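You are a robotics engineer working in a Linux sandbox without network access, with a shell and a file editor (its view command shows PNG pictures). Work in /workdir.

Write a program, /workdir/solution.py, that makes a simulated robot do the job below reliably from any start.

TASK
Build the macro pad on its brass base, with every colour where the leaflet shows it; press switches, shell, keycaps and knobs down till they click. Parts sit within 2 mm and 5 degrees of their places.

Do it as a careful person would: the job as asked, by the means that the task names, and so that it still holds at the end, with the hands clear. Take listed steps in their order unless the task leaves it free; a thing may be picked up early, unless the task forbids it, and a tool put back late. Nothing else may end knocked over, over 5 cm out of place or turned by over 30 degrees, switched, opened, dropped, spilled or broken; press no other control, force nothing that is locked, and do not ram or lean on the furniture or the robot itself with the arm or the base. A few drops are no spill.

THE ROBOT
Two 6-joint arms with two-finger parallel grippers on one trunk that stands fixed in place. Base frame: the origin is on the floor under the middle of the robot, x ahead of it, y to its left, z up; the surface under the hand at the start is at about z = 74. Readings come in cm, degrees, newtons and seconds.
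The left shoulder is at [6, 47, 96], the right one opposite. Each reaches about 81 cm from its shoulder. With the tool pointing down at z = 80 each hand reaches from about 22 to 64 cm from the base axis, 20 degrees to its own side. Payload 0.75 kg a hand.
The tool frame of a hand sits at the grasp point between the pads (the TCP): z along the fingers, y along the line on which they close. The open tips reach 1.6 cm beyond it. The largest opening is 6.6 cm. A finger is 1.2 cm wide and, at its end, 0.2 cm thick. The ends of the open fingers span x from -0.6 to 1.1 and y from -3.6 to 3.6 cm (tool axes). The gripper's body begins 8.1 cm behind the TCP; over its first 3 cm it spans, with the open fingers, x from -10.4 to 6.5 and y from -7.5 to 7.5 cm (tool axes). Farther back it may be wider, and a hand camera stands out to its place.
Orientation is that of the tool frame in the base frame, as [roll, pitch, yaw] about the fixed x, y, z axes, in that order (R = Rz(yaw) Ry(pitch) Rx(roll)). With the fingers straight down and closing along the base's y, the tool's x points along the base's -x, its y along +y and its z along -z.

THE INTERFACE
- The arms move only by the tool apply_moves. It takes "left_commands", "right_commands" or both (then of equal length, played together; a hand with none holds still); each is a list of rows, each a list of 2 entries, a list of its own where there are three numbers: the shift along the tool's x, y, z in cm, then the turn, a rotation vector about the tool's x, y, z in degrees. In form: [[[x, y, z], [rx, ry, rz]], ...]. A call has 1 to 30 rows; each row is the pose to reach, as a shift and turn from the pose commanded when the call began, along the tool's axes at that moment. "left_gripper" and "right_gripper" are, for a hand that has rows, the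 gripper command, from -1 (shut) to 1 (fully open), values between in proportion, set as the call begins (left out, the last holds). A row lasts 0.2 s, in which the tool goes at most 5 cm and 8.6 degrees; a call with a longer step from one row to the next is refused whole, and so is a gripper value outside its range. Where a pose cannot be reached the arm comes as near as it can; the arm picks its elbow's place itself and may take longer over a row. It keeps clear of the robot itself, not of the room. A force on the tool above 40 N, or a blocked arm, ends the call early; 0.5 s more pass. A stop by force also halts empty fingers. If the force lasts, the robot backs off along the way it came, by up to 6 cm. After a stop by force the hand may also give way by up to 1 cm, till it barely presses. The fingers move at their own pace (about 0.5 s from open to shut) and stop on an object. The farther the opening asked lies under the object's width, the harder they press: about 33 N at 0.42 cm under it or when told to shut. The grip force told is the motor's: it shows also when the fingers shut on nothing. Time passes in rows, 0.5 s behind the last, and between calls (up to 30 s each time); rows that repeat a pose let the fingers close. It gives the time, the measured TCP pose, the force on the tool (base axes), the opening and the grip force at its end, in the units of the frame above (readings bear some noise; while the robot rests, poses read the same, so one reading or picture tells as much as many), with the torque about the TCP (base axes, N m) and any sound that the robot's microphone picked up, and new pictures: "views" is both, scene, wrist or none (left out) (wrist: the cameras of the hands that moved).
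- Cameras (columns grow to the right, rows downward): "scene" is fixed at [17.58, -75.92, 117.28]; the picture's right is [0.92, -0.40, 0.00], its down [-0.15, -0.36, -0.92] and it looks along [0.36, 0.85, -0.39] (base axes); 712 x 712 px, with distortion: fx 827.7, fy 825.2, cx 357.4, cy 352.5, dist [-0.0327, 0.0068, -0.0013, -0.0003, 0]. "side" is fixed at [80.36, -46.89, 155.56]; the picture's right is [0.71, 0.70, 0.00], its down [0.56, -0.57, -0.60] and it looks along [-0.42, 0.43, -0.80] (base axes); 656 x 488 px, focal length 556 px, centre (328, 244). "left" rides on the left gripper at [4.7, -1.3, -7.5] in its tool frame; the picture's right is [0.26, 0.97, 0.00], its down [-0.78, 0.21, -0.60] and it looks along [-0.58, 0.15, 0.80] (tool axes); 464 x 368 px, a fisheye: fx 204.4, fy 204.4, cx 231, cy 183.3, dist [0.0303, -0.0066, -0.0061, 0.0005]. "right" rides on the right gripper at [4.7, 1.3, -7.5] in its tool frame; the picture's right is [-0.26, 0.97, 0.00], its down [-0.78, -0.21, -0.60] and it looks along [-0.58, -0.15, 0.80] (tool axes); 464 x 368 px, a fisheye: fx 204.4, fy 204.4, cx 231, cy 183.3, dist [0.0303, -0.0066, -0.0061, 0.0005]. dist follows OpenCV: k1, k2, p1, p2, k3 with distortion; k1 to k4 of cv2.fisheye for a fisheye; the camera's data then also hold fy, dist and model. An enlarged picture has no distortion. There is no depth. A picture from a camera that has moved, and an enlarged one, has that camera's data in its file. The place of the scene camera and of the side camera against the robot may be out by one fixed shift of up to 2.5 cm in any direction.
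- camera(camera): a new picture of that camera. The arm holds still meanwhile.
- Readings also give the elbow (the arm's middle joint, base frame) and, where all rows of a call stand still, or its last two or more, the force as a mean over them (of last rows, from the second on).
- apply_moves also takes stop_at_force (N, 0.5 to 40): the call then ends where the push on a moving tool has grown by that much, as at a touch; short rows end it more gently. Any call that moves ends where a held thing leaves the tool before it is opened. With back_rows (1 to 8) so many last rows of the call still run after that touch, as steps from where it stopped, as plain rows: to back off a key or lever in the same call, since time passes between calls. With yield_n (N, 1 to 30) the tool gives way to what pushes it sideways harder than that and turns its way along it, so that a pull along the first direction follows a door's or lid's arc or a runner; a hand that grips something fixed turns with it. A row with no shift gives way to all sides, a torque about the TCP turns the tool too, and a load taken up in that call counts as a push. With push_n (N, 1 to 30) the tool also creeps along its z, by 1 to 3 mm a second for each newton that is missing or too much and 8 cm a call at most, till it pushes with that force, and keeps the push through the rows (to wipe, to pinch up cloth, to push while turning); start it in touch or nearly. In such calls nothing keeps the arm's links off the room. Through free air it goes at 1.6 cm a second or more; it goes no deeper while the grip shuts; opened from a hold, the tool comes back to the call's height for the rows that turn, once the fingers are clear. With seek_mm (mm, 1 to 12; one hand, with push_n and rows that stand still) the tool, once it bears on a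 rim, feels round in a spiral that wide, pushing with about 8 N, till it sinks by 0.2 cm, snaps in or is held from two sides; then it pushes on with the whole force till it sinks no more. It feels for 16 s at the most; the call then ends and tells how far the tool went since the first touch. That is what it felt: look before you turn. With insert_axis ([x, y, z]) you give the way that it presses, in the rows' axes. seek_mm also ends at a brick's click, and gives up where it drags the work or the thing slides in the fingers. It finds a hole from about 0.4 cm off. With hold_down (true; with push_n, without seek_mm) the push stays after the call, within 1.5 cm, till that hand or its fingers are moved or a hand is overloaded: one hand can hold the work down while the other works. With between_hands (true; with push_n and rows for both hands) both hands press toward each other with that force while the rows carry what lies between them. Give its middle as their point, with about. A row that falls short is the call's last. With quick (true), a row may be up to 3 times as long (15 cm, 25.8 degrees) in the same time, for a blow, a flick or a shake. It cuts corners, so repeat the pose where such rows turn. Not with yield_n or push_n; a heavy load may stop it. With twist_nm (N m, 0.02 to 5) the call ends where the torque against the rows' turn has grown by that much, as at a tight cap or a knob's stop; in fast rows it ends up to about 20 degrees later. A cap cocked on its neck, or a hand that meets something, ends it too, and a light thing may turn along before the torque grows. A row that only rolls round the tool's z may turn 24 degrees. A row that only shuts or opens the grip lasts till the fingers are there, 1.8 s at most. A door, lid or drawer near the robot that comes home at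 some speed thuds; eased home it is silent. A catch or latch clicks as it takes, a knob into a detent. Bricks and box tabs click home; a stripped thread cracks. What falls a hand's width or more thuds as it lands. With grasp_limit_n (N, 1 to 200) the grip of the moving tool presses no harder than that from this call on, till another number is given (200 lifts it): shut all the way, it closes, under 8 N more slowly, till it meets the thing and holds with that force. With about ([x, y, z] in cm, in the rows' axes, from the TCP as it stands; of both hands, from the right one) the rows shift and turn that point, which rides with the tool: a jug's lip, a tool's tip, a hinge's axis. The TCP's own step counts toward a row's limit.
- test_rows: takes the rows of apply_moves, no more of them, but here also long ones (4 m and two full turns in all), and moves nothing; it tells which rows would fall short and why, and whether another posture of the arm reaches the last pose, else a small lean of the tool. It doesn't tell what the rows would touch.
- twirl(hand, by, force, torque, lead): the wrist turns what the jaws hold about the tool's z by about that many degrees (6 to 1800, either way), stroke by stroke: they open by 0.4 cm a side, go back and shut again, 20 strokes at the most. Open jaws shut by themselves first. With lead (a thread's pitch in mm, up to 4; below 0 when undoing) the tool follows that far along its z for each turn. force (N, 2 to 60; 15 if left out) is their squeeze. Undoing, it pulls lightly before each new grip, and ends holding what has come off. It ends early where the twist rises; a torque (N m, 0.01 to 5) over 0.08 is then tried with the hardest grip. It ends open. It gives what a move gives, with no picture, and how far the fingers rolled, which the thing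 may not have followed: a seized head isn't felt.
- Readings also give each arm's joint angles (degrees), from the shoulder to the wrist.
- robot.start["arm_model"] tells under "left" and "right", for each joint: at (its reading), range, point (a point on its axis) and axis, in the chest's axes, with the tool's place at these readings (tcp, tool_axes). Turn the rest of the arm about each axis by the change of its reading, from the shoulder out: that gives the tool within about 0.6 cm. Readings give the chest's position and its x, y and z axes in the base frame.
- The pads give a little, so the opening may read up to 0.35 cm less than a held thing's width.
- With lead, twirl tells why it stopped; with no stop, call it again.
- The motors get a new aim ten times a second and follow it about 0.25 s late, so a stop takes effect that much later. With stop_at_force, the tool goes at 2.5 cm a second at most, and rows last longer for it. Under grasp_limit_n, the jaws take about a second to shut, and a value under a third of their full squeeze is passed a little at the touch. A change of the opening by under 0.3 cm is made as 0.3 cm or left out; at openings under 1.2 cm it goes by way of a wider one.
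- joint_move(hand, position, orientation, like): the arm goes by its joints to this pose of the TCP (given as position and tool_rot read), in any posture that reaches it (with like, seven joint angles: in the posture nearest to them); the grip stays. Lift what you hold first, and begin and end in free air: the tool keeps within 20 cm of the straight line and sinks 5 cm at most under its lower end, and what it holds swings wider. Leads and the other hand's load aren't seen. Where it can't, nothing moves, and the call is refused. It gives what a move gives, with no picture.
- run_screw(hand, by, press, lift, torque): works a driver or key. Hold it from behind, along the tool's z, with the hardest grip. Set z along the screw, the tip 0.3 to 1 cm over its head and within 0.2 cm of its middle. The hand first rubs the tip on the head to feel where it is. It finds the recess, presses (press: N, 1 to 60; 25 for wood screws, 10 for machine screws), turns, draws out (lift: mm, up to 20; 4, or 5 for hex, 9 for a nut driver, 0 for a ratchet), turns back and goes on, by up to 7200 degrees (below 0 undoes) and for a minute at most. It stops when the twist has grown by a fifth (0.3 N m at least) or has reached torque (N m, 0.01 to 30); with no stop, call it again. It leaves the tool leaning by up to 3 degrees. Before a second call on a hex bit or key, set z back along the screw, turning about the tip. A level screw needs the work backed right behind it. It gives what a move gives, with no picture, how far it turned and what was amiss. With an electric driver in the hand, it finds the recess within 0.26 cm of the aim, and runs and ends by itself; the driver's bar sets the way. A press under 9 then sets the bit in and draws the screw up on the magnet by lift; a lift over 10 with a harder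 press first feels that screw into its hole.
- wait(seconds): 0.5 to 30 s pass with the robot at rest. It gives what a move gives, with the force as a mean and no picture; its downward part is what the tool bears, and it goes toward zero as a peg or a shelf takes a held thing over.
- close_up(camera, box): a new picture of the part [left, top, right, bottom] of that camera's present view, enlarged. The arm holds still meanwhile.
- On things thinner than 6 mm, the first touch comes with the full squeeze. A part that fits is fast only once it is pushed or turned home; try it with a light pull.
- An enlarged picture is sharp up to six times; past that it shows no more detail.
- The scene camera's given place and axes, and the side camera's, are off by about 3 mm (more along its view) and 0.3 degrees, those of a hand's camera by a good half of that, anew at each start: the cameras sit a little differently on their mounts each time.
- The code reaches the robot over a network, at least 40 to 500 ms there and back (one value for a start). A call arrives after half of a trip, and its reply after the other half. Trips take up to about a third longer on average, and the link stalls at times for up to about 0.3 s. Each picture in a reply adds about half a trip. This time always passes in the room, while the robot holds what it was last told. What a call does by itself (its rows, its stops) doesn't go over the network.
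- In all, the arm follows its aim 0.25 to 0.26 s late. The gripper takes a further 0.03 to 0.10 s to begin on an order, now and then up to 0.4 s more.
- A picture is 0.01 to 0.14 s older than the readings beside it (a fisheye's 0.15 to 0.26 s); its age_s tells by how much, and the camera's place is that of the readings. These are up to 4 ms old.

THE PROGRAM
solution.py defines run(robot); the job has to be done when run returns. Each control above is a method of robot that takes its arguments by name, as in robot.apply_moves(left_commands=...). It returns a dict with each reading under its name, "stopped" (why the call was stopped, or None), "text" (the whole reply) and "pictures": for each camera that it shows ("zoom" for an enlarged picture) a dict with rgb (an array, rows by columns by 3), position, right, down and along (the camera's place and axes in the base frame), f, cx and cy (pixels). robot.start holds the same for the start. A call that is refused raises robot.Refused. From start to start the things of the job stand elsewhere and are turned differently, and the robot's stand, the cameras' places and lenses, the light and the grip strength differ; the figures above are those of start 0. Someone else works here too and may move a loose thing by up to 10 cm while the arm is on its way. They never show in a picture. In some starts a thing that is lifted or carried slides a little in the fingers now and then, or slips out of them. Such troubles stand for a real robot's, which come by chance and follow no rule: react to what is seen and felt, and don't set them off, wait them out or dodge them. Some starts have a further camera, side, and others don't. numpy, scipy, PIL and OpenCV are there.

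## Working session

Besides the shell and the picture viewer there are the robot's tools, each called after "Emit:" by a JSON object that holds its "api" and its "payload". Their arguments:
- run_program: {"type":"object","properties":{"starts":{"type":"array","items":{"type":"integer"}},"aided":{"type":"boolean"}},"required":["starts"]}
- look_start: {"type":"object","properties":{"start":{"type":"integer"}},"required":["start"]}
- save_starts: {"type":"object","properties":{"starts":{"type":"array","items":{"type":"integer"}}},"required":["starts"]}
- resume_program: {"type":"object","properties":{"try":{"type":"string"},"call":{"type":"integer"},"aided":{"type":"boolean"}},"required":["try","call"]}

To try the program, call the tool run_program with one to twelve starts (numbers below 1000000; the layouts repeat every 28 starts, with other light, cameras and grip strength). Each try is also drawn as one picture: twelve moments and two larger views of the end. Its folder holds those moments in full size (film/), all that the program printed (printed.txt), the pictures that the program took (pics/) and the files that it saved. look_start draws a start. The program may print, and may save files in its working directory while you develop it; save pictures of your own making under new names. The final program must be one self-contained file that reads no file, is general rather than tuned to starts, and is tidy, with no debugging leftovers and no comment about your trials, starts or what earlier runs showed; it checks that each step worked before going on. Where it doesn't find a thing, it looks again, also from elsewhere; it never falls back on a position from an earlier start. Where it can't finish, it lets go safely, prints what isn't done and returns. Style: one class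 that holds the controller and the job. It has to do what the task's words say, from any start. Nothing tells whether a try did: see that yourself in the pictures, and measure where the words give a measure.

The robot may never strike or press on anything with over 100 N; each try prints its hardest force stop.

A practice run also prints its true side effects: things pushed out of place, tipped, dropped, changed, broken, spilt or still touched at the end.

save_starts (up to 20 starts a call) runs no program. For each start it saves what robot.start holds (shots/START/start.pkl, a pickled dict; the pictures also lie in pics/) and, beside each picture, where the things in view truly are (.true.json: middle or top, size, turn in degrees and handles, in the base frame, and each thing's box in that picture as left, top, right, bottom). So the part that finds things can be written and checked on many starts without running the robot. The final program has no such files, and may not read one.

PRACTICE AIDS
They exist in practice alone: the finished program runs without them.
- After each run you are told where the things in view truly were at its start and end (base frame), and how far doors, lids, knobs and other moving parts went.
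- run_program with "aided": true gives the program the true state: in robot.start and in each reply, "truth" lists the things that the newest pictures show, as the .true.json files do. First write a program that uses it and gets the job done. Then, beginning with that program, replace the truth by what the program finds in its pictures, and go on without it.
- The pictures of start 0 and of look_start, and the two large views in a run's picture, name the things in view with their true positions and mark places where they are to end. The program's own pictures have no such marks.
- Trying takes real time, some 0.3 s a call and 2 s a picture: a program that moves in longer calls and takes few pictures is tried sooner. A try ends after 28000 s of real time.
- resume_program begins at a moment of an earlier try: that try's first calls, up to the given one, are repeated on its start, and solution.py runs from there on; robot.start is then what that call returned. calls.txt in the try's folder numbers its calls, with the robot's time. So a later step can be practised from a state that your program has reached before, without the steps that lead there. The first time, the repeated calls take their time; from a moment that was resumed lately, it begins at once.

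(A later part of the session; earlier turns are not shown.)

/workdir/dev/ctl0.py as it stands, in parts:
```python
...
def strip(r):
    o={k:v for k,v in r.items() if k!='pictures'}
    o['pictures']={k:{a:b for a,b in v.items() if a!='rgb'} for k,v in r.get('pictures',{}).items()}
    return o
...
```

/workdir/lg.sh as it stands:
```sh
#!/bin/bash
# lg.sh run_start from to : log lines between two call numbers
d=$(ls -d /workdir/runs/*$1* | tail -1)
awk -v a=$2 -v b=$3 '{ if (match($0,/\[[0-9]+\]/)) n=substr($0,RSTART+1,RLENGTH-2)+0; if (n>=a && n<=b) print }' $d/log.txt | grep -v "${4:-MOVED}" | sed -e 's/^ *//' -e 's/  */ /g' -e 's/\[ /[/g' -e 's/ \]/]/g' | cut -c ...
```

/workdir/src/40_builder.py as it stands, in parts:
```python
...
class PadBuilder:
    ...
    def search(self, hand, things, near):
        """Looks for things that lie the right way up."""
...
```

```bash
cd /workdir; grep -nE "^==|TROUBLE|STOPPED|MOVED|fetch|stir|track_down|END" runs/042_start184/log.txt | cut -c1-150; python3 -W ignore tmp/ins.py 042 switch;  python3 -W ignore tmp/ins.py 042 keycap
```

```text
1:== assemble teal switch: call 404 t 639
4:    [404] > track_down right teal switch [ 34.94 -33.73  75.52]
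6:   MOVED 405 teal pad switch [36.1, -33.3, 74.9] 101.0 -> [36.4, -35.4, 74.8] 6.0 tilt 32 [73.6, 76.0]
25:   STOPPED 429 stopped in row 3 (right hand): the held thing left the tool; the commanded pose is now the measured one
26:  [429] TROUBLE in pick: stopped in row 3 (right hand): the held thing left the tool; the commanded pose is now the measured one
29:== assemble teal switch: call 433 t 697
32:    [433] > track_down right teal switch [ 36.11 -35.8   76.81]
59:    [472] > stir right
74:== assemble orange switch: call 490 t 796
99:    [526] > stir right
114:== assemble purple switch: call 544 t 877
140:    [589] > stir right
155:== assemble pink switch: call 608 t 976
181:    [644] > stir right
196:== assemble white switch: call 666 t 1065
235:== assemble cream shell: call 721 t 1148
280:== assemble red keycap: call 808 t 1280
311:    [848] > stir right
318:  [858] TROUBLE in assemble: the red keycap doesn't go down
320:   MOVED 860 green pad board [28.2, -3.1, 76.7] -88.0 -> [28.1, -3.5, 77.0] -87.0 tilt 2 [75.5, 78.5]
321:   MOVED 860 silver pad plate [28.2, -3.1, 76.0] -88.0 -> [28.0, -3.5, 76.5] -87.0 tilt 2 [75.9, 77.0]
322:   MOVED 860 cream pad shell [28.2, -3.1, 75.9] -87.0 -> [28.1, -3.5, 76.2] -87.0 tilt 2 [75.1, 77.3]
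323:   MOVED 860 teal pad switch [27.9, 3.3, 76.3] 2.0 -> [27.7, 2.8, 77.1] 3.0 tilt 1 [76.1, 78.0]
324:   MOVED 860 orange pad switch [28.0, 1.4, 76.3] -88.0 -> [27.8, 0.9, 77.0] -87.0 tilt 2 [76.1, 77.9]
325:   MOVED 860 purple pad switch [28.1, -0.6, 76.3] -88.0 -> [27.9, -1.0, 76.9] -87.0 tilt 2 [76.0, 77.9]
326:   MOVED 860 pink pad switch [28.1, -2.5, 76.3] -88.0 -> [28.0, -2.9, 76.9] -87.0 tilt 2 [75.9, 77.8]
327:   MOVED 860 white pad switch [28.2, -4.4, 76.3] -88.0 -> [28.1, -4.8, 76.8] -87.0 tilt 2 [75.9, 77.7]
328:   MOVED 860 brass pad base [28.2, -3.1, 75.1] -88.0 -> [28.1, -3.5, 75.4] -87.0 tilt 2 [74.0, 76.8]
329:== assemble red keycap: call 860 t 1369
333:   MOVED 862 silver pad plate [27.9, -3.8, 76.5] -87.0 -> [28.1, -3.8, 76.0] -88.0 tilt 0 [75.7, 76.2]
334:   MOVED 862 teal pad switch [27.6, 2.5, 77.2] 3.0 -> [27.9, 2.6, 76.3] 2.0 tilt 0 [75.4, 77.2]
335:   MOVED 862 orange pad switch [27.7, 0.6, 77.1] -87.0 -> [28.0, 0.7, 76.3] -88.0 tilt 0 [75.4, 77.2]
336:   MOVED 862 purple pad switch [27.8, -1.3, 77.0] -87.0 -> [28.0, -1.2, 76.3] -88.0 tilt 0 [75.4, 77.2]
337:   MOVED 862 pink pad switch [27.9, -3.2, 76.9] -87.0 -> [28.1, -3.1, 76.3] -88.0 tilt 0 [75.4, 77.2]
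338:   MOVED 862 white pad switch [28.0, -5.1, 76.9] -87.0 -> [28.2, -5.0, 76.3] -88.0 tilt 0 [75.4, 77.2]
342:    [865] TROUBLE in insert: the brass base isn't where it was
348:   MOVED 878 blue pad keycap [49.1, -19.6, 75.0] -89.0 -> [49.6, -19.6, 75.0] -89.0 tilt 0 [74.4, 75.5]
349:== assemble red keycap: call 879 t 1401
352:    [879] > track_down right red keycap [ 48.91 -23.84  74.36]
367:   MOVED 896 red pad keycap [49.2, -23.7, 75.0] -88.0 -> [43.4, -21.1, 75.0] -93.0 tilt 0 [74.4, 75.5]
370:    [897] TROUBLE in seize: the red keycap isn't where it was
372:== assemble red keycap: call 900 t 1442
375:    [900] > track_down right red keycap [ 49.   -23.84  74.22]
401:    [938] > stir right
412:== assemble yellow keycap: call 947 t 1516
447:== assemble green keycap: call 996 t 1592
482:== assemble blue keycap: call 1035 t 1648
498:   STOPPED 1057 stopped in row 9 (right hand): the held thing left the tool; the commanded pose is now the measured one
499:    [1057] TROUBLE in insert: stopped in row 9 (right hand): the held thing left the tool; the commanded pose is now the measured one
502:== assemble blue keycap: call 1061 t 1689
505:    [1061] > track_down right blue keycap [36.87 -7.77 76.69]
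541:== assemble grey keycap: call 1118 t 1774
576:== assemble gold knob: call 1174 t 1857
579:    [1174] > track_down right gold knob [ 34.82 -29.96  75.72]
584:  [1180] > fetch right gold knob
599:   MOVED 1211 gold pad knob [35.3, -26.9, 75.7] -143.0 -> [34.2, -27.1, 74.9] 70.0 tilt 90 [74.0, 75.9]
600:  [1212] > track_down right gold knob [ 34.25 -27.76  75.47]
604:  [1219] > fetch right gold knob
619:   MOVED 1244 gold pad knob [35.4, -26.7, 75.7] -14.0 -> [35.3, -27.0, 74.7] -14.0 tilt 0 [74.0, 75.5]
620:  [1245] > track_down right gold knob [ 34.47 -27.86  74.4 ]
654:== assemble silver knob: call 1297 t 2080
689:END 1349 t 2154.7 pics 231 cpu 181.632661878

184  453 teal swit pick 0.06 True [-0. 0.02 -0.16 90.] 0 tap SNAP b8:-0.21
184  505 orange sw pick -0.09 True [-0.01 0.06 -0.16 -1.] 0 tap SNAP b8:-0.14
184  559 purple sw pick 0.04 True [0.09 -0.01 -0.16 -1.] 0 tap SNAP b8:-0.11
184  627 pink swit pick -0.06 True [-0.01 0.02 -0.16 0.] 0 tap SNAP b8:-0.12
184  681 white swi pick 0.03 True [-0.02 -0.04 -0.16 0.] 0 tap SNAP b8:-0.11

184  829 red keyca pick -0.13 b8:-0.02 b14:-0.03 b20:-0.13 !keycap doesn't go down
184  860 red keyca pick -0.13 !ase isn't where it was !cap isn't where it was
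184  919 red keyca pick -0.13 SNAP b8:-0.13 True [-0. 0.02 0.04 90.] 0
184  961 yellow ke pick 0.07 SNAP b8:-0.11 True [-0.01 0.06 0.04 0.] 0
184 1009 green key pick 0.06 b8:-0.14 SNAP b14:-0.10 True [-0.01 0.09 0.04 0.] 0
184 1055 blue keyc pick 0.03 !s now the measured one
184 1082 blue keyc pick 0.05 SNAP b8:-0.18 True [-0.01 0.02 0.04 0.] 0
184 1134 grey keyc pick 0.05 SNAP b8:-0.10 True [-0.02 0.06 0.04 0.] 0
```

```bash
cd /workdir; ./lg.sh 042_start184 490 544 "err " | cut -c1-160; ./lg.sh 042_start184 826 862 "MOVED" | cut -c1-160; cat tmp/fs.py
```

```text
[490] > assemble orange switch
[490] > lies_ready right orange switch
[490] > ready_pad right
[490] > seize right orange switch hold [0. 0. 0.38 0. 0. 0.] cost -0.25
[494] v119 measure orange switch [53.71 -19.79 74.99 -0.48 -0.37 -88.47] d [-0.35 -0.25 -0.22 -0.64 -0.25 0.32] 0.59 e140 0.1s 
[494] v120 measure orange switch [53.71 -19.8 74.99 -0.88 -0.46 -88.49] d [0. -0.01 -0. -0.39 -0.09 -0.02] 0.61 e157 0.5s 
[497] lower 3 (np.float64(1.7400000000000002), 0.2) [-0.03 0.12 1.67 -0.47 1.21 0.13] [-6.4 -3.1 0.9] 2.81
[498] v121 measure orange switch [53.73 -19.68 75.04 -0.17 -0.47 -88.48] d [-0.03 0.05 -0.01 0.05 -0.18 0.02] 0.60 e185 0.1s 
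[502] lower 4 (0, 0.08) [0.08 -0.03 -0.09 -0.83 1.54 0.1] [-1.2 -0.4 1.] 2.81
grip 1.48 [-3.9 -0.5 0.]
[505] v122 measure_grip orange switch [53.59 -19.91 76.3 0.04 0.17 -88.47] d [0.05 -0.03 -0.01 0.48 -0.42 0.01] 0.48 e113 0.1s 
[505] > insert right orange switch
[508] v123 measure_grip orange switch [28.06 1.47 79.04 -1.14 0.01 -87.99] d [0.01 -0. -0.03 -0.7 -0.13 0.05] 0.48 e112 0.1s 
[510] v124 measure brass base [28.12 -2.78 73.98 0.02 -0.46 -88.02] d [-0.08 -0.01 -0.03 0.03 -0.5 0.09] 0.72 e780 0.2s 
[510] v125 measure brass base [28.12 -2.78 73.97 0.06 -0.73 -88.] d [0.01 0. -0.01 0.04 -0.27 0.01] 0.72 e790 1.6s 
[513] lower 3 (1.7000000000000002, 0.12) [-0.05 0.03 1.56 -1.55 0.7 0.04] [-2.9 -4.8 0.4] 1.48
[514] v126 measure_grip orange switch [27.91 1.67 77.27 -0.56 0.62 -88.1] d [-0. 0.01 0.04 0.99 -0.11 0.03] 0.46 e102 0.1s 
[516] v127 measure brass base [28.12 -2.74 74. -0.05 -0.25 -88.17] d [-0.05 0.03 -0.01 -0.04 -0.28 -0.] 0.68 e708 0.2s 
[521] lower 5 (0.9, 0.04) [-0.01 0.07 0.83 -0.52 0.18 0.11] [-0.4 -0.5 0.8] 1.48
[526] lower 5 (0.15, 0.2, 0.5, 0.16) [0.04 0.05 0.45 -0.31 0.28 -0.18] [-3.8 -7.2 7.6] 1.48
[526] > stir right
[528] v128 measure_grip orange switch [28.02 1.66 75.89 -0.81 0.43 -88.06] d [-0. -0.03 0.03 -0.39 0.02 0.2] 0.51 e127 0.1s 
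[528] lower 0 (0.15, 0.2, 0.5, 0.16) [0.05 0.01 0.22 -0.8 0.39 0.11] [0.2 1. 9.3] 1.48
[528] > let_go right
[533] v129 measure brass base [28.2 -2.71 74.02 -0.02 0.39 -88.09] d [0.03 0.06 0.01 -0.01 0.36 0.08] 0.60 e798 0.6s 
[534] v130 measure orange switch [28.08 1.78 75.84 0.21 -0.33 -88.22] d [0.06 0.11 -0.05 1.02 -0.76 -0.15] 0.60 e162 0.1s 
[534] v131 measure orange switch [28.08 1.78 75.84 0.22 -0.32 -88.22] d [0. 0. -0. 0.01 0.01 -0.] 0.60 e162 0.5s 
SITS True [-0.01 0.06 -0.16 -1.] 0
[534] > tap right orange switch
[538] lower 3 (0.55,) [0. 0.05 0.5 -1.05 0.48 -0.18] [0.9 1.2 0.2] 0.0
[541] lower 3 (0, 0.2) [0.09 0.07 0.05 -0.87 0.49 0.03] [-1.7 -4.4 1.2] 0.0
SOUND 542 heard: snap
[542] bear 8 dz -0.14 [1.7 3.8 17.2] 0.0
== assemble purple switch: call 544 t 877
[544] > assemble purple switch
[544] > lies_ready right purple switch
[544] > ready_pad right
[544] > seize right purple switch hold [0. 0. 0.38 0. 0. 0.] cost -0.24
[826] lower 3 (0, 0.08) [0.03 0.07 -0.13 -0.1 0.12 0.05] [-1.9 -0.4 1.3] 3.0
grip 1.71 [-2.6 -0.9 1.9]
[829] v195 measure_grip red keycap [49.08 -24.13 76.45 -1.89 0.66 -87.63] d [-0. -0.12 0.05 -0.82 0.4 0.78] 0.80 e125 0.1s 
[829] > insert right red keycap
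[831] v196 measure_grip red keycap [27.82 3.46 79.18 -0.69 0.38 -87.79] d [0.01 0.01 -0.04 -0.09 0.05 0.07] 0.77 e118 0.1s 
[833] v197 measure brass base [28.25 -2.7 74.14 -0.02 0.28 -87.37] d [0.09 0.03 0.13 -0.02 0.22 0.23] 0.60 e544 0.2s 
[833] v198 measure brass base [28.22 -2.69 74.15 0.06 0.9 -87.37] d [-0.03 0. 0.01 0.08 0.62 0.] 0.61 e551 2.1s 
err [-0.13 0.07 0.01 0.17] tilt 0.1/0 hand [-0.23 0.13 -0.56 -3.27 -0.52 0.45]
[836] lower 3 (1.6, 0.12) [0.08 -0.02 1.43 -0.21 0.07 -0.27] [0.6 0.3 0.9] 1.71
[837] v199 measure_grip red keycap [27.96 3.59 78.22 -0.02 0.42 -88.1] d [-0.01 -0. 0.01 0.17 0.29 -0.01] 0.78 e121 0.1s 
[839] v200 measure brass base [28.18 -2.74 73.98 0.04 0.11 -87.77] d [0.01 -0.01 -0.03 0.02 0.05 0.06] 0.58 e521 0.7s 
err [-0.13 0.07 0.01 0.17] tilt 0.1/0 hand [-0.24 0.14 -0.54 -3.32 -0.5 0.4]
[842] lower 3 (0.7999999999999999, 0.04) [-0. 0. 0.83 -0.39 0.22 0.07] [0.3 0.9 0.9] 1.71
[848] lower 6 (0.0, 0.2, 0.5, 0.16) [-0. 0.27 0.32 0.23 0.03 0.] [-3.5 -5.2 4.6] 1.71
[848] > stir right
[850] v201 measure_grip red keycap [27.75 3.78 76.8 -4.01 0.66 -87.7] d [-0. -0.04 0.05 -3.93 0.37 -0.17] 0.78 e119 0.1s 
[854] lower 4 (0.0, 0.2, 0.5, 0.16) [-0.16 0.19 -0.17 -0.92 0.59 0.29] [-0.8 1.5 3.8] 1.72
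[855] bear 8 dz -0.02 [-0.4 2.3 17.7] 1.72
[856] bear 14 dz -0.03 [1.5 5.7 23.1] 1.72
[857] bear 20 dz -0.13 [2.4 8.6 24.7] 1.72
[858] v202 measure_grip red keycap [27.71 3.7 76.74 -6.42 -0.46 -87.43] d [0. -0.04 0.3 -5.5 -0.81 -0.04] 0.80 e126 0.1s 
[858] TROUBLE in assemble: the red keycap doesn't go down
[858] > recover
== assemble red keycap: call 860 t 1369
[860] > assemble red keycap
[860] > ready_pad right
[860] > insert right red keycap
# fs.py kind RUN.. : tip positions (x,y,h; where - goal) after each call of the first final lower
exec(open('/workdir/dev/rf.py').read()); TIP=np.array([.385,0,1.52])
rows=[]
for r in sys.argv[2:]:
  for run in sorted(glob.glob(f'/workdir/runs/{r}*')):
    J={n:h for n,c,h in pickle.load(open(run+'/joints.pkl','rb'))}; cur=None
    for l in open(run+'/log.txt'):
        m=re.search(r'> insert (\w+) (\w+) (\w+)',l)
        if m: cur=m.group(3); hand=int(m.group(1)=='right'); col=m.group(2)
        m=re.search(r'\[(\d+)\] lower (\d+) \(0\.\d+, 0.2, 0.5\) \[([^\]]*)\]',l)
        if m and cur==sys.argv[1]:
            cur=None; n,k=int(m.group(1)),int(m.group(2)); v=np.array(m.group(3).split(),float)
            ns=sorted(i for i in J if i<=n)[-k-1:]
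            P=np.array([apply(J[i][hand][2],TIP) for i in ns]); P=P-P[-1]+v[:3]
            rows.append((v[2],run[-3:],col,P,[J[i][hand][1][2] for i in ns]))
rows.sort(key=lambda r:r[0])
if os.environ.get('V'):
  for h,run,col,P,F in rows: print(run,col[:4],' | '.join('%5.2f %5.2f %4.2f'%tuple(p)+' %2.0f'%f for p,f in zip(P,F)))
for name,sel in (('ok',[r for r in rows if r[0]<.33]),('stall',[r for r in rows if r[0]>=.33])):
    for k in range(3):
        A=np.array([r[3][k] for r in sel if len(r[3])>k]); print(name,k,len(A),A.mean(0),A.std(0))
```

```bash
cd /workdir; sed -i 's/\\(0\\.\\d+, 0.2, 0.5\\)/\\(0\\.\\d+, 0.2, 0.5[, .\\d]*\\)/' tmp/fs.py; V=1 python3 -W ignore tmp/fs.py switch 042; V=1 python3 -W ignore tmp/fs.py keycap 042 ; V=1 python3 -W ignore tmp/fs.py knob 042; cat tmp/j.py; python3 -W ignore tmp/j.py 042_start184 1 839 858
```

```text
184 whit  0.02  0.03 0.94  1 |  0.08  0.01 0.81  1 |  0.03 -0.02 0.59  0 | -0.00  0.04 0.56  1 | -0.10 -0.02 0.36  1 | -0.13 -0.04 0.15  1
184 teal -0.04 -0.00 0.89  0 | -0.04 -0.03 0.76  0 | -0.00  0.02 0.57  1 |  0.02  0.04 0.44  6 |  0.03  0.05 0.44  7 |  0.03  0.06 0.44  6
184 pink -0.02  0.02 0.79 -0 |  0.02 -0.06 0.48  1 |  0.02  0.08 0.46  7 |  0.01  0.09 0.44  6
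184 oran -0.01  0.06 0.83  1 | -0.05 -0.07 0.60  0 |  0.12  0.08 0.49  6 |  0.04  0.05 0.45  7 |  0.04  0.05 0.45  6 |  0.04  0.05 0.45  8
184 purp  0.05  0.07 0.73 -0 |  0.04  0.07 0.72  1 |  0.01  0.19 0.56  1 | -0.02  0.15 0.56  4 | -0.02  0.17 0.56  4
ok 0 1 [0.02 0.03 0.94] [0. 0. 0.]
ok 1 1 [0.08 0.01 0.81] [0. 0. 0.]
ok 2 1 [ 0.03 -0.02  0.59] [0. 0. 0.]
stall 0 4 [-0.    0.04  0.81] [0.03 0.03 0.06]
stall 1 4 [-0.01 -0.02  0.64] [0.04 0.06 0.11]
stall 2 4 [0.04 0.09 0.52] [0.05 0.06 0.05]
184 grey  0.04  0.05 0.70  1 |  0.13  0.06 0.74  1 | -0.01 -0.03 0.57  1 |  0.04  0.06 0.54  1 | -0.03 -0.05 0.33  1 |  0.02  0.02 0.22  1 |  0.04  0.07 0.17  2 |  0.04  0.08 0.17  5 |  0.01  0.04 0.07  7 |  0.02  0.04 0.07  6 |  0.03  0.05 0.07 10
184 yell  0.01  0.01 0.67  0 | -0.04  0.02 0.33  1 |  0.05 -0.01 0.16  1 |  0.04  0.02 0.09  9 |  0.05  0.02 0.09  8 |  0.05  0.03 0.09  7
184 blue  0.01  0.03 0.79  0 |  0.07  0.09 0.69  1 | -0.01  0.03 0.41  1 |  0.02  0.09 0.35  1 |  0.00  0.03 0.16  1 |  0.05  0.05 0.14  6 |  0.04  0.04 0.13  8
184 gree -0.02  0.02 0.71  0 | -0.07 -0.04 0.42  1 |  0.06  0.02 0.21  1 |  0.09  0.03 0.18  3 |  0.09  0.02 0.17  4
184 red  0.01  0.02 0.77  2 |  0.07  0.04 0.62  2 | -0.00 -0.09 0.39  1 |  0.02  0.11 0.31  2 |  0.02  0.12 0.31  3 |  0.02  0.10 0.31  7
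184 red -0.00 -0.02 0.83  1 | -0.04 -0.10 0.50  1 | -0.03  0.06 0.46  1 |  0.00  0.12 0.36  2 | -0.04  0.16 0.29  2 |  0.00  0.21 0.29  7 |  0.00  0.27 0.32  5
ok 0 6 [0.01 0.02 0.75] [0.02 0.02 0.06]
ok 1 6 [0.02 0.01 0.55] [0.07 0.06 0.15]
ok 2 6 [ 0.01 -0.    0.37] [0.03 0.05 0.14]
stall 0 0 nan nan
stall 1 0 nan nan
stall 2 0 nan nan
184 gold  0.05  0.01 1.16  0 |  0.04  0.02 1.10  1 | -0.04  0.00 1.01  0 | -0.04  0.04 0.98  0 |  0.01  0.04 0.85  1 | -0.03  0.01 0.69  0 | -0.06  0.05 0.55  1 | -0.07  0.06 0.36  2 | -0.06  0.05 0.23  1 | -0.05  0.00 0.03 -0
184 silv -0.03  0.02 1.16  0 | -0.00 -0.03 1.11  2 |  0.03  0.01 1.03  2 |  0.04  0.03 0.92 -0 |  0.04  0.10 0.86  1 | -0.04  0.04 0.72  1 | -0.04 -0.01 0.50  2 | -0.02  0.07 0.28  2 | -0.02  0.05 0.22  0 |  0.00  0.07 0.08  2 |  0.02  0.08 0.06  6
ok 0 2 [0.01 0.01 1.16] [0.04 0.01 0.  ]
ok 1 2 [ 0.02 -0.    1.1 ] [0.02 0.03 0.01]
ok 2 2 [-0.01  0.01  1.02] [0.03 0.01 0.01]
stall 0 0 nan nan
stall 1 0 nan nan
stall 2 0 nan nan
exec(open('/workdir/dev/rf.py').read())
run=sorted(glob.glob(f'/workdir/runs/*{sys.argv[1]}*'))[-1]; h=int(sys.argv[2]); a,b=map(int,sys.argv[3:5])
st=pickle.load(open(sorted(glob.glob(run+'/state_*'))[0],'rb')); ch=st['hands'][h].chain
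LAG=np.array([-0.06,-1.15,-0.3,0,0,0]); J=pickle.load(open(run+'/joints.pkl','rb'))
for k in range(1,len(J)-1):
    n=J[k][0]
    if a<=n<=b:
        q0,_,_,_=J[k-1][2][h]; q,f,T,C0=J[k][2][h]; C=J[k+1][2][h][3]; aim0=backward(ch,C0,q); aim=backward(ch,C,q)
        print(n,'p',T[:3,3],'dq',q-q0,'daim',aim-aim0,'slack',aim-q-LAG,f.round())
840 p [28.17  3.8  80.21] dq [ 0.04  0.19  0.36 -0.23 -0.3  -0.4 ] daim [ 0.11  0.37 -0.   -0.25 -0.19  0.17] slack [ 0.16  0.69 -0.56  0.1   0.12  0.32] [-3. -5.  0.]
841 p [28.2   4.06 79.94] dq [ 0.1   0.53 -0.5  -0.04 -0.4   0.2 ] daim [ 0.05  0.3  -0.   -0.04 -0.6  -0.05] slack [ 0.11  0.46 -0.07  0.11 -0.07  0.07] [-3. -7.  1.]
842 p [28.11  3.96 79.95] dq [ 0.02 -0.02  0.02  0.05  0.36  0.02] daim [ 0.02 -0.16  0.   -0.02  0.42  0.1 ] slack [ 0.11  0.32 -0.08  0.04 -0.02  0.14] [0. 1. 1.]
843 p [28.07  3.88 79.62] dq [ 0.05  0.1   0.47 -0.13 -0.53  0.17] daim [ 0.    0.39 -0.    0.01 -0.12 -0.  ] slack [ 0.06  0.61 -0.55  0.17  0.39 -0.03] [ 0. -0.  1.]
844 p [28.08  4.03 79.58] dq [ 0.01 -0.04  0.16  0.15 -0.62 -0.07] daim [ 0.02  0.16  0.   -0.03 -0.75  0.01] slack [ 0.06  0.81 -0.71  0.    0.26  0.06] [-1. -2.  1.]
845 p [28.11  4.08 79.48] dq [ 0.01  0.12 -0.03 -0.05 -0.21 -0.08] daim [-0.01  0.16  0.    0.04 -0.25 -0.01] slack [ 0.04  0.85 -0.68  0.09  0.23  0.13] [-1. -3.  2.]
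846 p [28.07  4.12 79.41] dq [ 0.01  0.07  0.    0.14 -0.12 -0.05] daim [ 0.    0.16  0.   -0.01 -0.07 -0.02] slack [ 0.04  0.95 -0.68 -0.07  0.28  0.16] [-2. -5.  2.]
847 p [28.11  4.17 79.41] dq [-0.02  0.15 -0.29 -0.    0.14  0.09] daim [-0.01  0.16  0.    0.04 -0.07 -0.03] slack [ 0.05  0.96 -0.39 -0.02  0.07  0.04] [-0. -2.  7.]
848 p [28.11  4.23 79.44] dq [ 0.03  0.11 -0.27 -0.    0.16  0.04] daim [-0.    0.16  0.   -0.01  0.29  0.05] slack [ 0.02  1.01 -0.12 -0.03  0.19  0.05] [-4. -5.  5.]
849 p [27.98  4.16 79.09] dq [ 0.07  0.34  0.04  0.05 -0.01 -0.25] daim [ 0. -0.  0.  0. -0. -0.] slack [-0.05  0.67 -0.16 -0.08  0.2   0.3 ] [-4. -4.  2.]
851 p [28.02  4.16 78.9 ] dq [-0.33 -2.04  4.51  1.05 -5.24 -1.14] daim [-0.33 -0.37  5.43  1.1  -5.55 -1.26] slack [-0.05  2.34  0.76 -0.04 -0.11  0.18] [-3. -4. 17.]
852 p [27.98  4.08 78.93] dq [-0.1  -0.12  0.18  0.3   0.08 -0.23] daim [-0.1  -2.04 -0.    0.31  0.64 -0.15] slack [-0.05  0.42  0.58 -0.02  0.44  0.25] [0. 3. 5.]
853 p [27.93  4.05 78.92] dq [ 0.02 -0.17  0.35  0.06 -0.28 -0.03] daim [-0.03 -0.12  0.    0.1  -0.15 -0.09] slack [-0.11  0.47  0.22  0.02  0.57  0.19] [1. 8. 8.]
854 p [27.94  4.06 78.93] dq [-0.05 -0.02  0.02  0.15 -0.05 -0.02] daim [-0.   -0.17  0.    0.03 -0.39 -0.04] slack [-0.05  0.32  0.2  -0.1   0.23  0.18] [-1.  2.  4.]
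855 p [27.94  4.06 78.91] dq [ 0.01 -0.08  0.2  -0.04 -0.25 -0.08] daim [ 0.05  1.97  0.63 -0.11 -0.2  -0.18] slack [-0.01  2.36  0.64 -0.17  0.28  0.08] [-0.  2. 18.]
856 p [27.93  4.06 78.88] dq [ 0.06  0.05 -0.04 -0.15  0.03  0.13] daim [ 0.01  0.7   0.6  -0.08  0.05 -0.08] slack [-0.06  3.01  1.28 -0.09  0.3  -0.13] [ 2.  6. 23.]
857 p [27.92  4.02 78.75] dq [ 0.02  0.    0.26 -0.08 -0.3  -0.06] daim [ 0.06  0.82  0.35 -0.19  0.06  0.13] slack [-0.02  3.83  1.37 -0.2   0.66  0.06] [ 2.  9. 25.]
```

```bash
cd /workdir; cat > tmp/fm.py <<'E'
import re,glob,sys,numpy as np
np.set_printoptions(precision=2,suppress=True,linewidth=200)
D={}
for r in sys.argv[1:]:
  for run in sorted(glob.glob(f'/workdir/runs/{r}*')):
    cur=None; last=None
    for l in open(run+'/log.txt'):
        m=re.search(r'> insert (\w+) (\w+) (\w+)',l)
        if m: cur=m.group(3); last=None; col=m.group(2)
        m=re.search(r'\[(\d+)\] lower (\d+) \(0\.\d+, 0.2, 0.5[, .\d]*\) \[([^\]]*)\]',l)
        if m and cur: last=np.array(m.group(3).split(),float); n=m.group(1)
        if cur and last is not None and ('TROUBLE' in l or 'SITS' in l):
            D.setdefault(cur,[]).append(('SITS True' in l,last,run[-3:],n,l.strip()[-30:])); cur=None
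for k,v in D.items():
    A=np.array([x[1] for x in v if x[0]]); print(k,len(A),'mean',A.mean(0)[:3],'sd',A.std(0)[:3],'lat pct',np.percentile(np.hypot(A[:,0],A[:,1]),[50,90,97,100]),'z',np.percentile(A[:,2],[0,10,90,100]))
    for x in v:
        if not x[0]: print('    ',x[2],x[3],x[1],x[4])
E
python3 tmp/fm.py 035 037 042
```

```text
board 20 mean [ 0.   -0.06  0.05] sd [0.04 0.04 0.03] lat pct [0.07 0.13 0.13 0.14] z [0.   0.01 0.08 0.12]
plate 19 mean [-0.02 -0.04  0.08] sd [0.03 0.04 0.06] lat pct [0.06 0.1  0.12 0.12] z [0.   0.02 0.16 0.25]
     199 222 [ 0.13 -0.19  0.08  0.29  0.17 -0.32] se [ 0.01  0.1   0.04 -1.  ] 2
     199 283 [0.12 0.   0.31 0.56 0.24 0.07] e doesn't slide into its place
     202 248 [ 0.39  0.04  0.44  1.89 -0.55  0.04] e doesn't slide into its place
     202 314 [ 0.09 -0.1   0.23  0.68  0.43  0.23] e doesn't slide into its place
     202 395 [ 0.2  -0.05  0.35  0.53  0.47 -0.01] e doesn't slide into its place
     209 210 [-0.01 -0.18  0.38  0.48  0.52  0.58] e doesn't slide into its place
switch 98 mean [-0.    0.    0.17] sd [0.05 0.06 0.06] lat pct [0.06 0.12 0.16 0.2 ] z [-0.01  0.09  0.22  0.43]
     209 449 [ 0.01  0.06  0.21  0.77 -0.15 -0.08] e [-0.02  0.11 -0.16  0.  ] 21
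     220 390 [ 0.17  0.16  0.38 -0.87  0.3   0.06] e [-0.    0.1  -0.16  0.  ] 22
     221 474 [ 0.02  0.12  0.28 -0.76  0.49 -0.14] e [-0.11 -0.04 -0.16 -0.  ] 22
     183 405 [ 0.14  0.07  0.55 -0.52  0.   -0.22] h doesn't slide into its place
     183 433 [ 0.14  0.12  0.48  0.2  -0.22  0.03] h doesn't slide into its place
     184 327 [ 0.13  0.13  0.48 -0.92  0.12 -0.02] h doesn't slide into its place
     184 461 [ 0.18  0.26  0.48 -1.1   0.41 -0.06] h doesn't slide into its place
     184 485 [ 0.15  0.28  0.44 -0.02  0.12 -0.11] h doesn't slide into its place
     184 541 [ 0.06  0.31  0.49 -0.04 -0.04 -0.11] h doesn't slide into its place
     184 630 [ 0.06  0.1   0.52  0.81 -0.1  -0.14] h doesn't slide into its place
     188 335 [ 0.04  0.08  0.47  1.59 -0.51 -0.26] h doesn't slide into its place
     202 482 [ 0.04  0.17  0.52  1.19 -0.5   0.03] h doesn't slide into its place
     202 550 [ 0.09  0.09  0.52  0.82 -0.13  0.07] h doesn't slide into its place
     209 282 [ 0.08  0.04  0.03 -0.22 -0.1   0.03] e [-0.01 -0.04 -0.16 -0.  ] 19
shell 20 mean [-0.   -0.07  0.18] sd [0.04 0.04 0.04] lat pct [0.08 0.12 0.15 0.16] z [0.12 0.13 0.24 0.26]
keycap 86 mean [0.03 0.03 0.06] sd [0.05 0.04 0.08] lat pct [0.06 0.12 0.14 0.16] z [-0.31 -0.01  0.11  0.47]
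     205 855 [-0.07  0.05  0.26 -1.92  1.05 -0.03]  [ 0.58 -2.   -0.06 -3.  ] 180
     183 831 [ 0.16  0.05  0.18 -1.46  0.75 -0.1 ] the red keycap doesn't go down
     184 854 [-0.16  0.19 -0.17 -0.92  0.59  0.29] the red keycap doesn't go down
knob 32 mean [0.05 0.03 0.05] sd [0.05 0.04 0.04] lat pct [0.07 0.13 0.14 0.15] z [-0.02  0.02  0.11  0.16]
```

```bash
cd /workdir; ./lg.sh 042_start184 862 880 "err |switch|plate" | cut -c1-160; python3 -W ignore tmp/j.py 042_start184 1 865 877 | cut -c1-40,130-200;  ./lg.sh 042_start184 404 453 "err |switch \[.* d .* 0.[0-9]s $" | cut -c1-160
```

```text
[863] v203 measure_grip red keycap [27.95 3.43 79.38 0.48 -0.01 -87.66] d [0. 0.02 0. 1. -0.06 0.11] 0.83 e132 0.1s 
[865] v204 measure brass base [28.14 -2.77 74.12 -0.2 -0.24 -87.59] d [-0.03 -0.04 0.11 -0.22 -0.29 0.25] 0.46 e350 0.7s NO
[865] v205 measure brass base [28.16 -3.08 74.13 -0.2 -0.57 -87.59] d [0.03 -0.31 0.01 -0. -0.33 0.] 0.47 e375 2.7s NO
[865] TROUBLE in insert: the brass base isn't where it was
[865] > recover
[866] > put_down right
[873] lower 6 (0.8, 0.05) [-0. -0.01 0.67 -0.16 -0.01 -0.07] [-1.9 -1.5 -0.2] 1.72
[876] lower 3 (0, 0.2) [0.02 0.1 0.19 0.14 0.09 0.06] [-2.7 -0.2 7.7] 1.72
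[876] > let_go right
MOVED 878 blue pad keycap [49.1, -19.6, 75.0] -89.0 -> [49.6, -19.6, 75.0] -89.0 tilt 0 [74.4, 75.5]
== assemble red keycap: call 879 t 1401
[879] > assemble red keycap
[879] > lies_ready right red keycap
[879] > track_down right red keycap [48.91 -23.84 74.36]
[879] > look_out right [48.91 -23.84 74.]
866 p [28.3   3.49 81.41] dq [-0.13 -0.0-0.05  0.17  0.04  0.13] [1. 1. 0.]
867 p [ 49.14 -23.73  78.5 ] dq [-39.24 k [-0.19 -1.47  0.4   0.36 -0.08 -0.35] [ 3.  2. -2.]
868 p [ 48.99 -23.74  77.6 ] dq [ 0.02  55  0.12  0.04  0.3  -0.07] [-0.  0.  1.]
869 p [ 49.08 -23.74  77.28] dq [-0.11  52  0.21 -0.04 -0.02  0.19] [-2. -1.  1.]
870 p [ 49.1  -23.78  77.04] dq [-0.04   0.1  0.   0.13 0.17] [-1. -0.  0.]
871 p [ 49.07 -23.83  76.82] dq [ 0.02   0.15 0.18 0.01 0.16] [-2. -0.  0.]
872 p [ 49.06 -23.86  76.8 ] dq [ 0.01 -31  0.09  0.32 -0.01 -0.12] [-2.  0.  1.]
873 p [ 49.09 -23.77  76.81] dq [ 0.06  28  0.15  0.29 -0.04 -0.14] [-2. -2. -0.]
874 p [ 49.07 -23.69  76.35] dq [ 0.01  26  0.43  0.09 -0.23 -0.03] [-4. -2.  1.]
875 p [ 49.11 -23.66  76.32] dq [-0.08  77  0.37 -0.21 -0.07  0.3 ] [ 1.  1. 12.]
876 p [ 49.11 -23.66  76.33] dq [ 0.05 -02  0.32 -0.04 -0.07  0.11] [-3. -0.  8.]
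877 p [ 49.1  -23.66  76.33] dq [ 0.04      0.02  0.13 -0.04 -0.13] [-2.  0.  3.]
[404] > assemble teal switch
[404] > lies_ready right teal switch
[404] > track_down right teal switch [34.94 -33.73 75.52]
[404] > look_out right [34.94 -33.73 74.]
MOVED 405 teal pad switch [36.1, -33.3, 74.9] 101.0 -> [36.4, -35.4, 74.8] 6.0 tilt 32 [73.6, 76.0]
[406] > look_out right [34.55 -35.68 74.]
[409] v96 examine teal switch [35.67 -36.07 73.8 -33.16 -1.05 -81.82] d [-0. -0. 0. -0.09 0.03 -0.06] 0.56 e104 0.1s 
[409] > ready_pad right
[412] v97 measure brass base [27.57 -3.27 73.93 -1.11 1.78 -87.43] d [-0.63 -0.49 -0.08 -1.09 1.76 0.2] 0.77 e971 0.3s 
[412] v98 measure brass base [27.56 -3.27 73.93 -1.13 1.89 -87.43] d [-0. -0. 0. -0.02 0.11 -0.] 0.77 e974 1.2s 
err [-0.12 0. 0. 0.38] tilt 0.0/0 hand [-0.26 0.26 -0.47 -3.58 -0.24 1.01]
[415] v99 measure brass base [28.14 -2.73 74. -0.11 -0.01 -87.89] d [-0.04 0.07 -0.01 -0.09 -0.03 -0.27] 0.73 e1001 0.2s 
[415] v100 measure brass base [28.14 -2.73 74. -0.13 -0.01 -87.9] d [-0. 0. -0. -0.02 0. -0.01] 0.73 e1001 1.5s 
err [-0.12 0.01 0. 0.37] tilt 0.0/0 hand [-0.21 0.19 -0.47 -3.52 -0.29 1.21]
[415] > seize right teal switch hold [0. 0. 0.73 0. 0. 0.] cost -0.07
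[418] v101 measure teal switch [35.75 -35.88 73.87 -35.39 -2.7 -83.59] d [-0.41 0.07 -0. -2. -0.79 -0.33] 0.61 e161 0.2s 
[418] v102 measure teal switch [35.75 -35.89 73.88 -35.89 -2.85 -83.69] d [0. -0.01 0.01 -0.5 -0.19 -0.01] 0.61 e161 0.6s 
err [-0.55 -0.49 0.22 -89.3] tilt 34.4/32 hand [-0.08 0.09 -0.48 -2.47 -0.37 1.33]
[422] lower 4 (np.float64(1.7400000000000002), 0.2) [-0.09 0. 1.66 0.17 -0.24 0.1] [-1.2 0.4 0.9] 2.77
[423] v103 measure teal switch [35.87 -35.89 73.87 -34.53 -2.51 -83.5] d [0.01 -0.01 0.05 -0.19 -0.14 -0.12] 0.55 e167 0.1s 
err [-0.54 -0.5 0.23 -89.41] tilt 34.5/32 hand [-0.08 0.08 -0.52 -2.38 -0.38 1.38]
[427] lower 4 (0, 0.08) [0.01 0.01 -0.02 0.74 -1.02 0.06] [0.1 -0.6 0.7] 2.77
grip 1.27 [-0.3 0. 4.4]
STOPPED 429 stopped in row 3 (right hand): the held thing left the tool; the commanded pose is now the measured one
[429] TROUBLE in pick: stopped in row 3 (right hand): the held thing left the tool; the commanded pose is now the measured one
[429] > recover
[429] > let_go right
== assemble teal switch: call 433 t 697
[433] > assemble teal switch
[433] > lies_ready right teal switch
[433] > track_down right teal switch [36.11 -35.8 76.81]
[433] > look_out right [36.11 -35.8 74.]
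[435] > look_out right [35.59 -36.45 74.]
[438] v104 examine teal switch [36.18 -37. 73.84 -32.38 2.16 -91.71] d [-0. -0. 0. -0.02 -0.09 -0.17] 0.55 e97 0.0s 
[438] > ready_pad right
[438] > seize right teal switch hold [0. 0. 0.73 0. 0. 0.] cost -0.07
[441] v105 measure teal switch [35.7 -36.97 73.82 -33.98 2.47 -92.07] d [-0.49 0.03 -0.02 -1.61 0.1 -0.4] 0.58 e149 0.1s 
[441] v106 measure teal switch [35.7 -36.98 73.83 -35.04 2.71 -92.13] d [-0. -0.01 0.01 -1.07 0.19 -0.16] 0.61 e167 0.6s 
err [-0.6 -0.48 0.23 -89.13] tilt 35.1/32 hand [-0.08 0.08 -0.52 -2.38 -0.38 1.38]
[445] lower 4 (np.float64(1.7400000000000002), 0.2) [0.05 -0.11 1.7 0.78 -0.77 0.28] [-1.2 -1.1 1.] 2.71
[446] v107 measure teal switch [35.72 -37.02 73.84 -35.25 2.68 -92.25] d [0.03 -0.04 0.02 -0.21 -0.09 -0.05] 0.55 e167 0.1s 
[446] v108 measure teal switch [35.72 -37. 73.83 -33.02 2.51 -92.22] d [0. 0.03 -0.01 2.23 -0.14 0.07] 0.55 e167 0.4s 
err [-0.58 -0.52 0.24 -89.32] tilt 35.6/32 hand [-0.09 0.09 -0.53 -2.74 -0.48 1.46]
[450] lower 4 (0, 0.08) [0. -0.05 0.06 0.94 -1.29 0.11] [-1.1 -0.9 2.2] 2.71
grip 1.29 [0. 0. 1.3]
[453] v109 measure_grip teal switch [35.93 -36.92 76.87 -40.72 2.96 -91.71] d [0.03 -0.11 0.17 -5.63 1.75 0.03] 0.57 e138 0.1s 
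[453] > insert right teal switch
```

```bash
cd /workdir; python3 - <<'E'
import re,glob,numpy as np
for run in sorted(glob.glob('runs/037*')):
    ctx=[]
    for l in open(run+'/log.txt'):
        m=re.search(r'> (\w+)( \w+)?( \w+)?( \w+)?',l)
        if m: ctx.append(m.group(0))
        m=re.search(r'MOVED (\d+) (.*?) \[([^\]]*)\] \S+ -> \[([^\]]*)\] \S+ tilt (\d+)',l)
        if m and not any('drag' in c for c in ctx[-4:]):
            a,b=[np.array(eval(m.group(k))) for k in (3,4)]
            print(run[-3:],m.group(1),m.group(2),a,(b-a).round(1),m.group(5),ctx[-1][:40])
E
```

```text
183 849 red pad keycap [ 45.6 -18.5  75.5] [ 0.  -0.1 -0.5] 0 > let_go right
185 896 silver pad knob [ 44.8 -25.2  75.1] [-0.5 -0.1  0. ] 0 > seize right blue keycap
185 896 black key parts tray [ 49.5 -29.1  74.7] [-0.5 -0.1  0. ] 0 > seize right blue keycap
188 179 cream pad shell [42.4 27.1 76.2] [-1.3 -0.5  0. ] 0 > insert left silver plate
202 759 grey pad keycap [ 49.2 -32.9  75. ] [2.5 0.4 0. ] 0 > recover
209 450 silver pad plate [27.7 -1.2 76. ] [ 0.  -0.1  0.5] 4 > insert right purple switch
209 450 teal pad switch [28.1  5.2 76.3] [-0.1 -0.2  0.9] 4 > insert right purple switch
209 450 orange pad switch [28.   3.2 76.3] [-0.1 -0.1  0.8] 4 > insert right purple switch
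209 451 silver pad plate [27.7 -1.3 76.5] [ 0.   0.  -0.5] 0 > insert right purple switch
209 451 teal pad switch [28.   5.  77.2] [ 0.   0.1 -0.9] 0 > insert right purple switch
209 451 orange pad switch [27.9  3.1 77.1] [ 0.   0.1 -0.8] 0 > insert right purple switch
```

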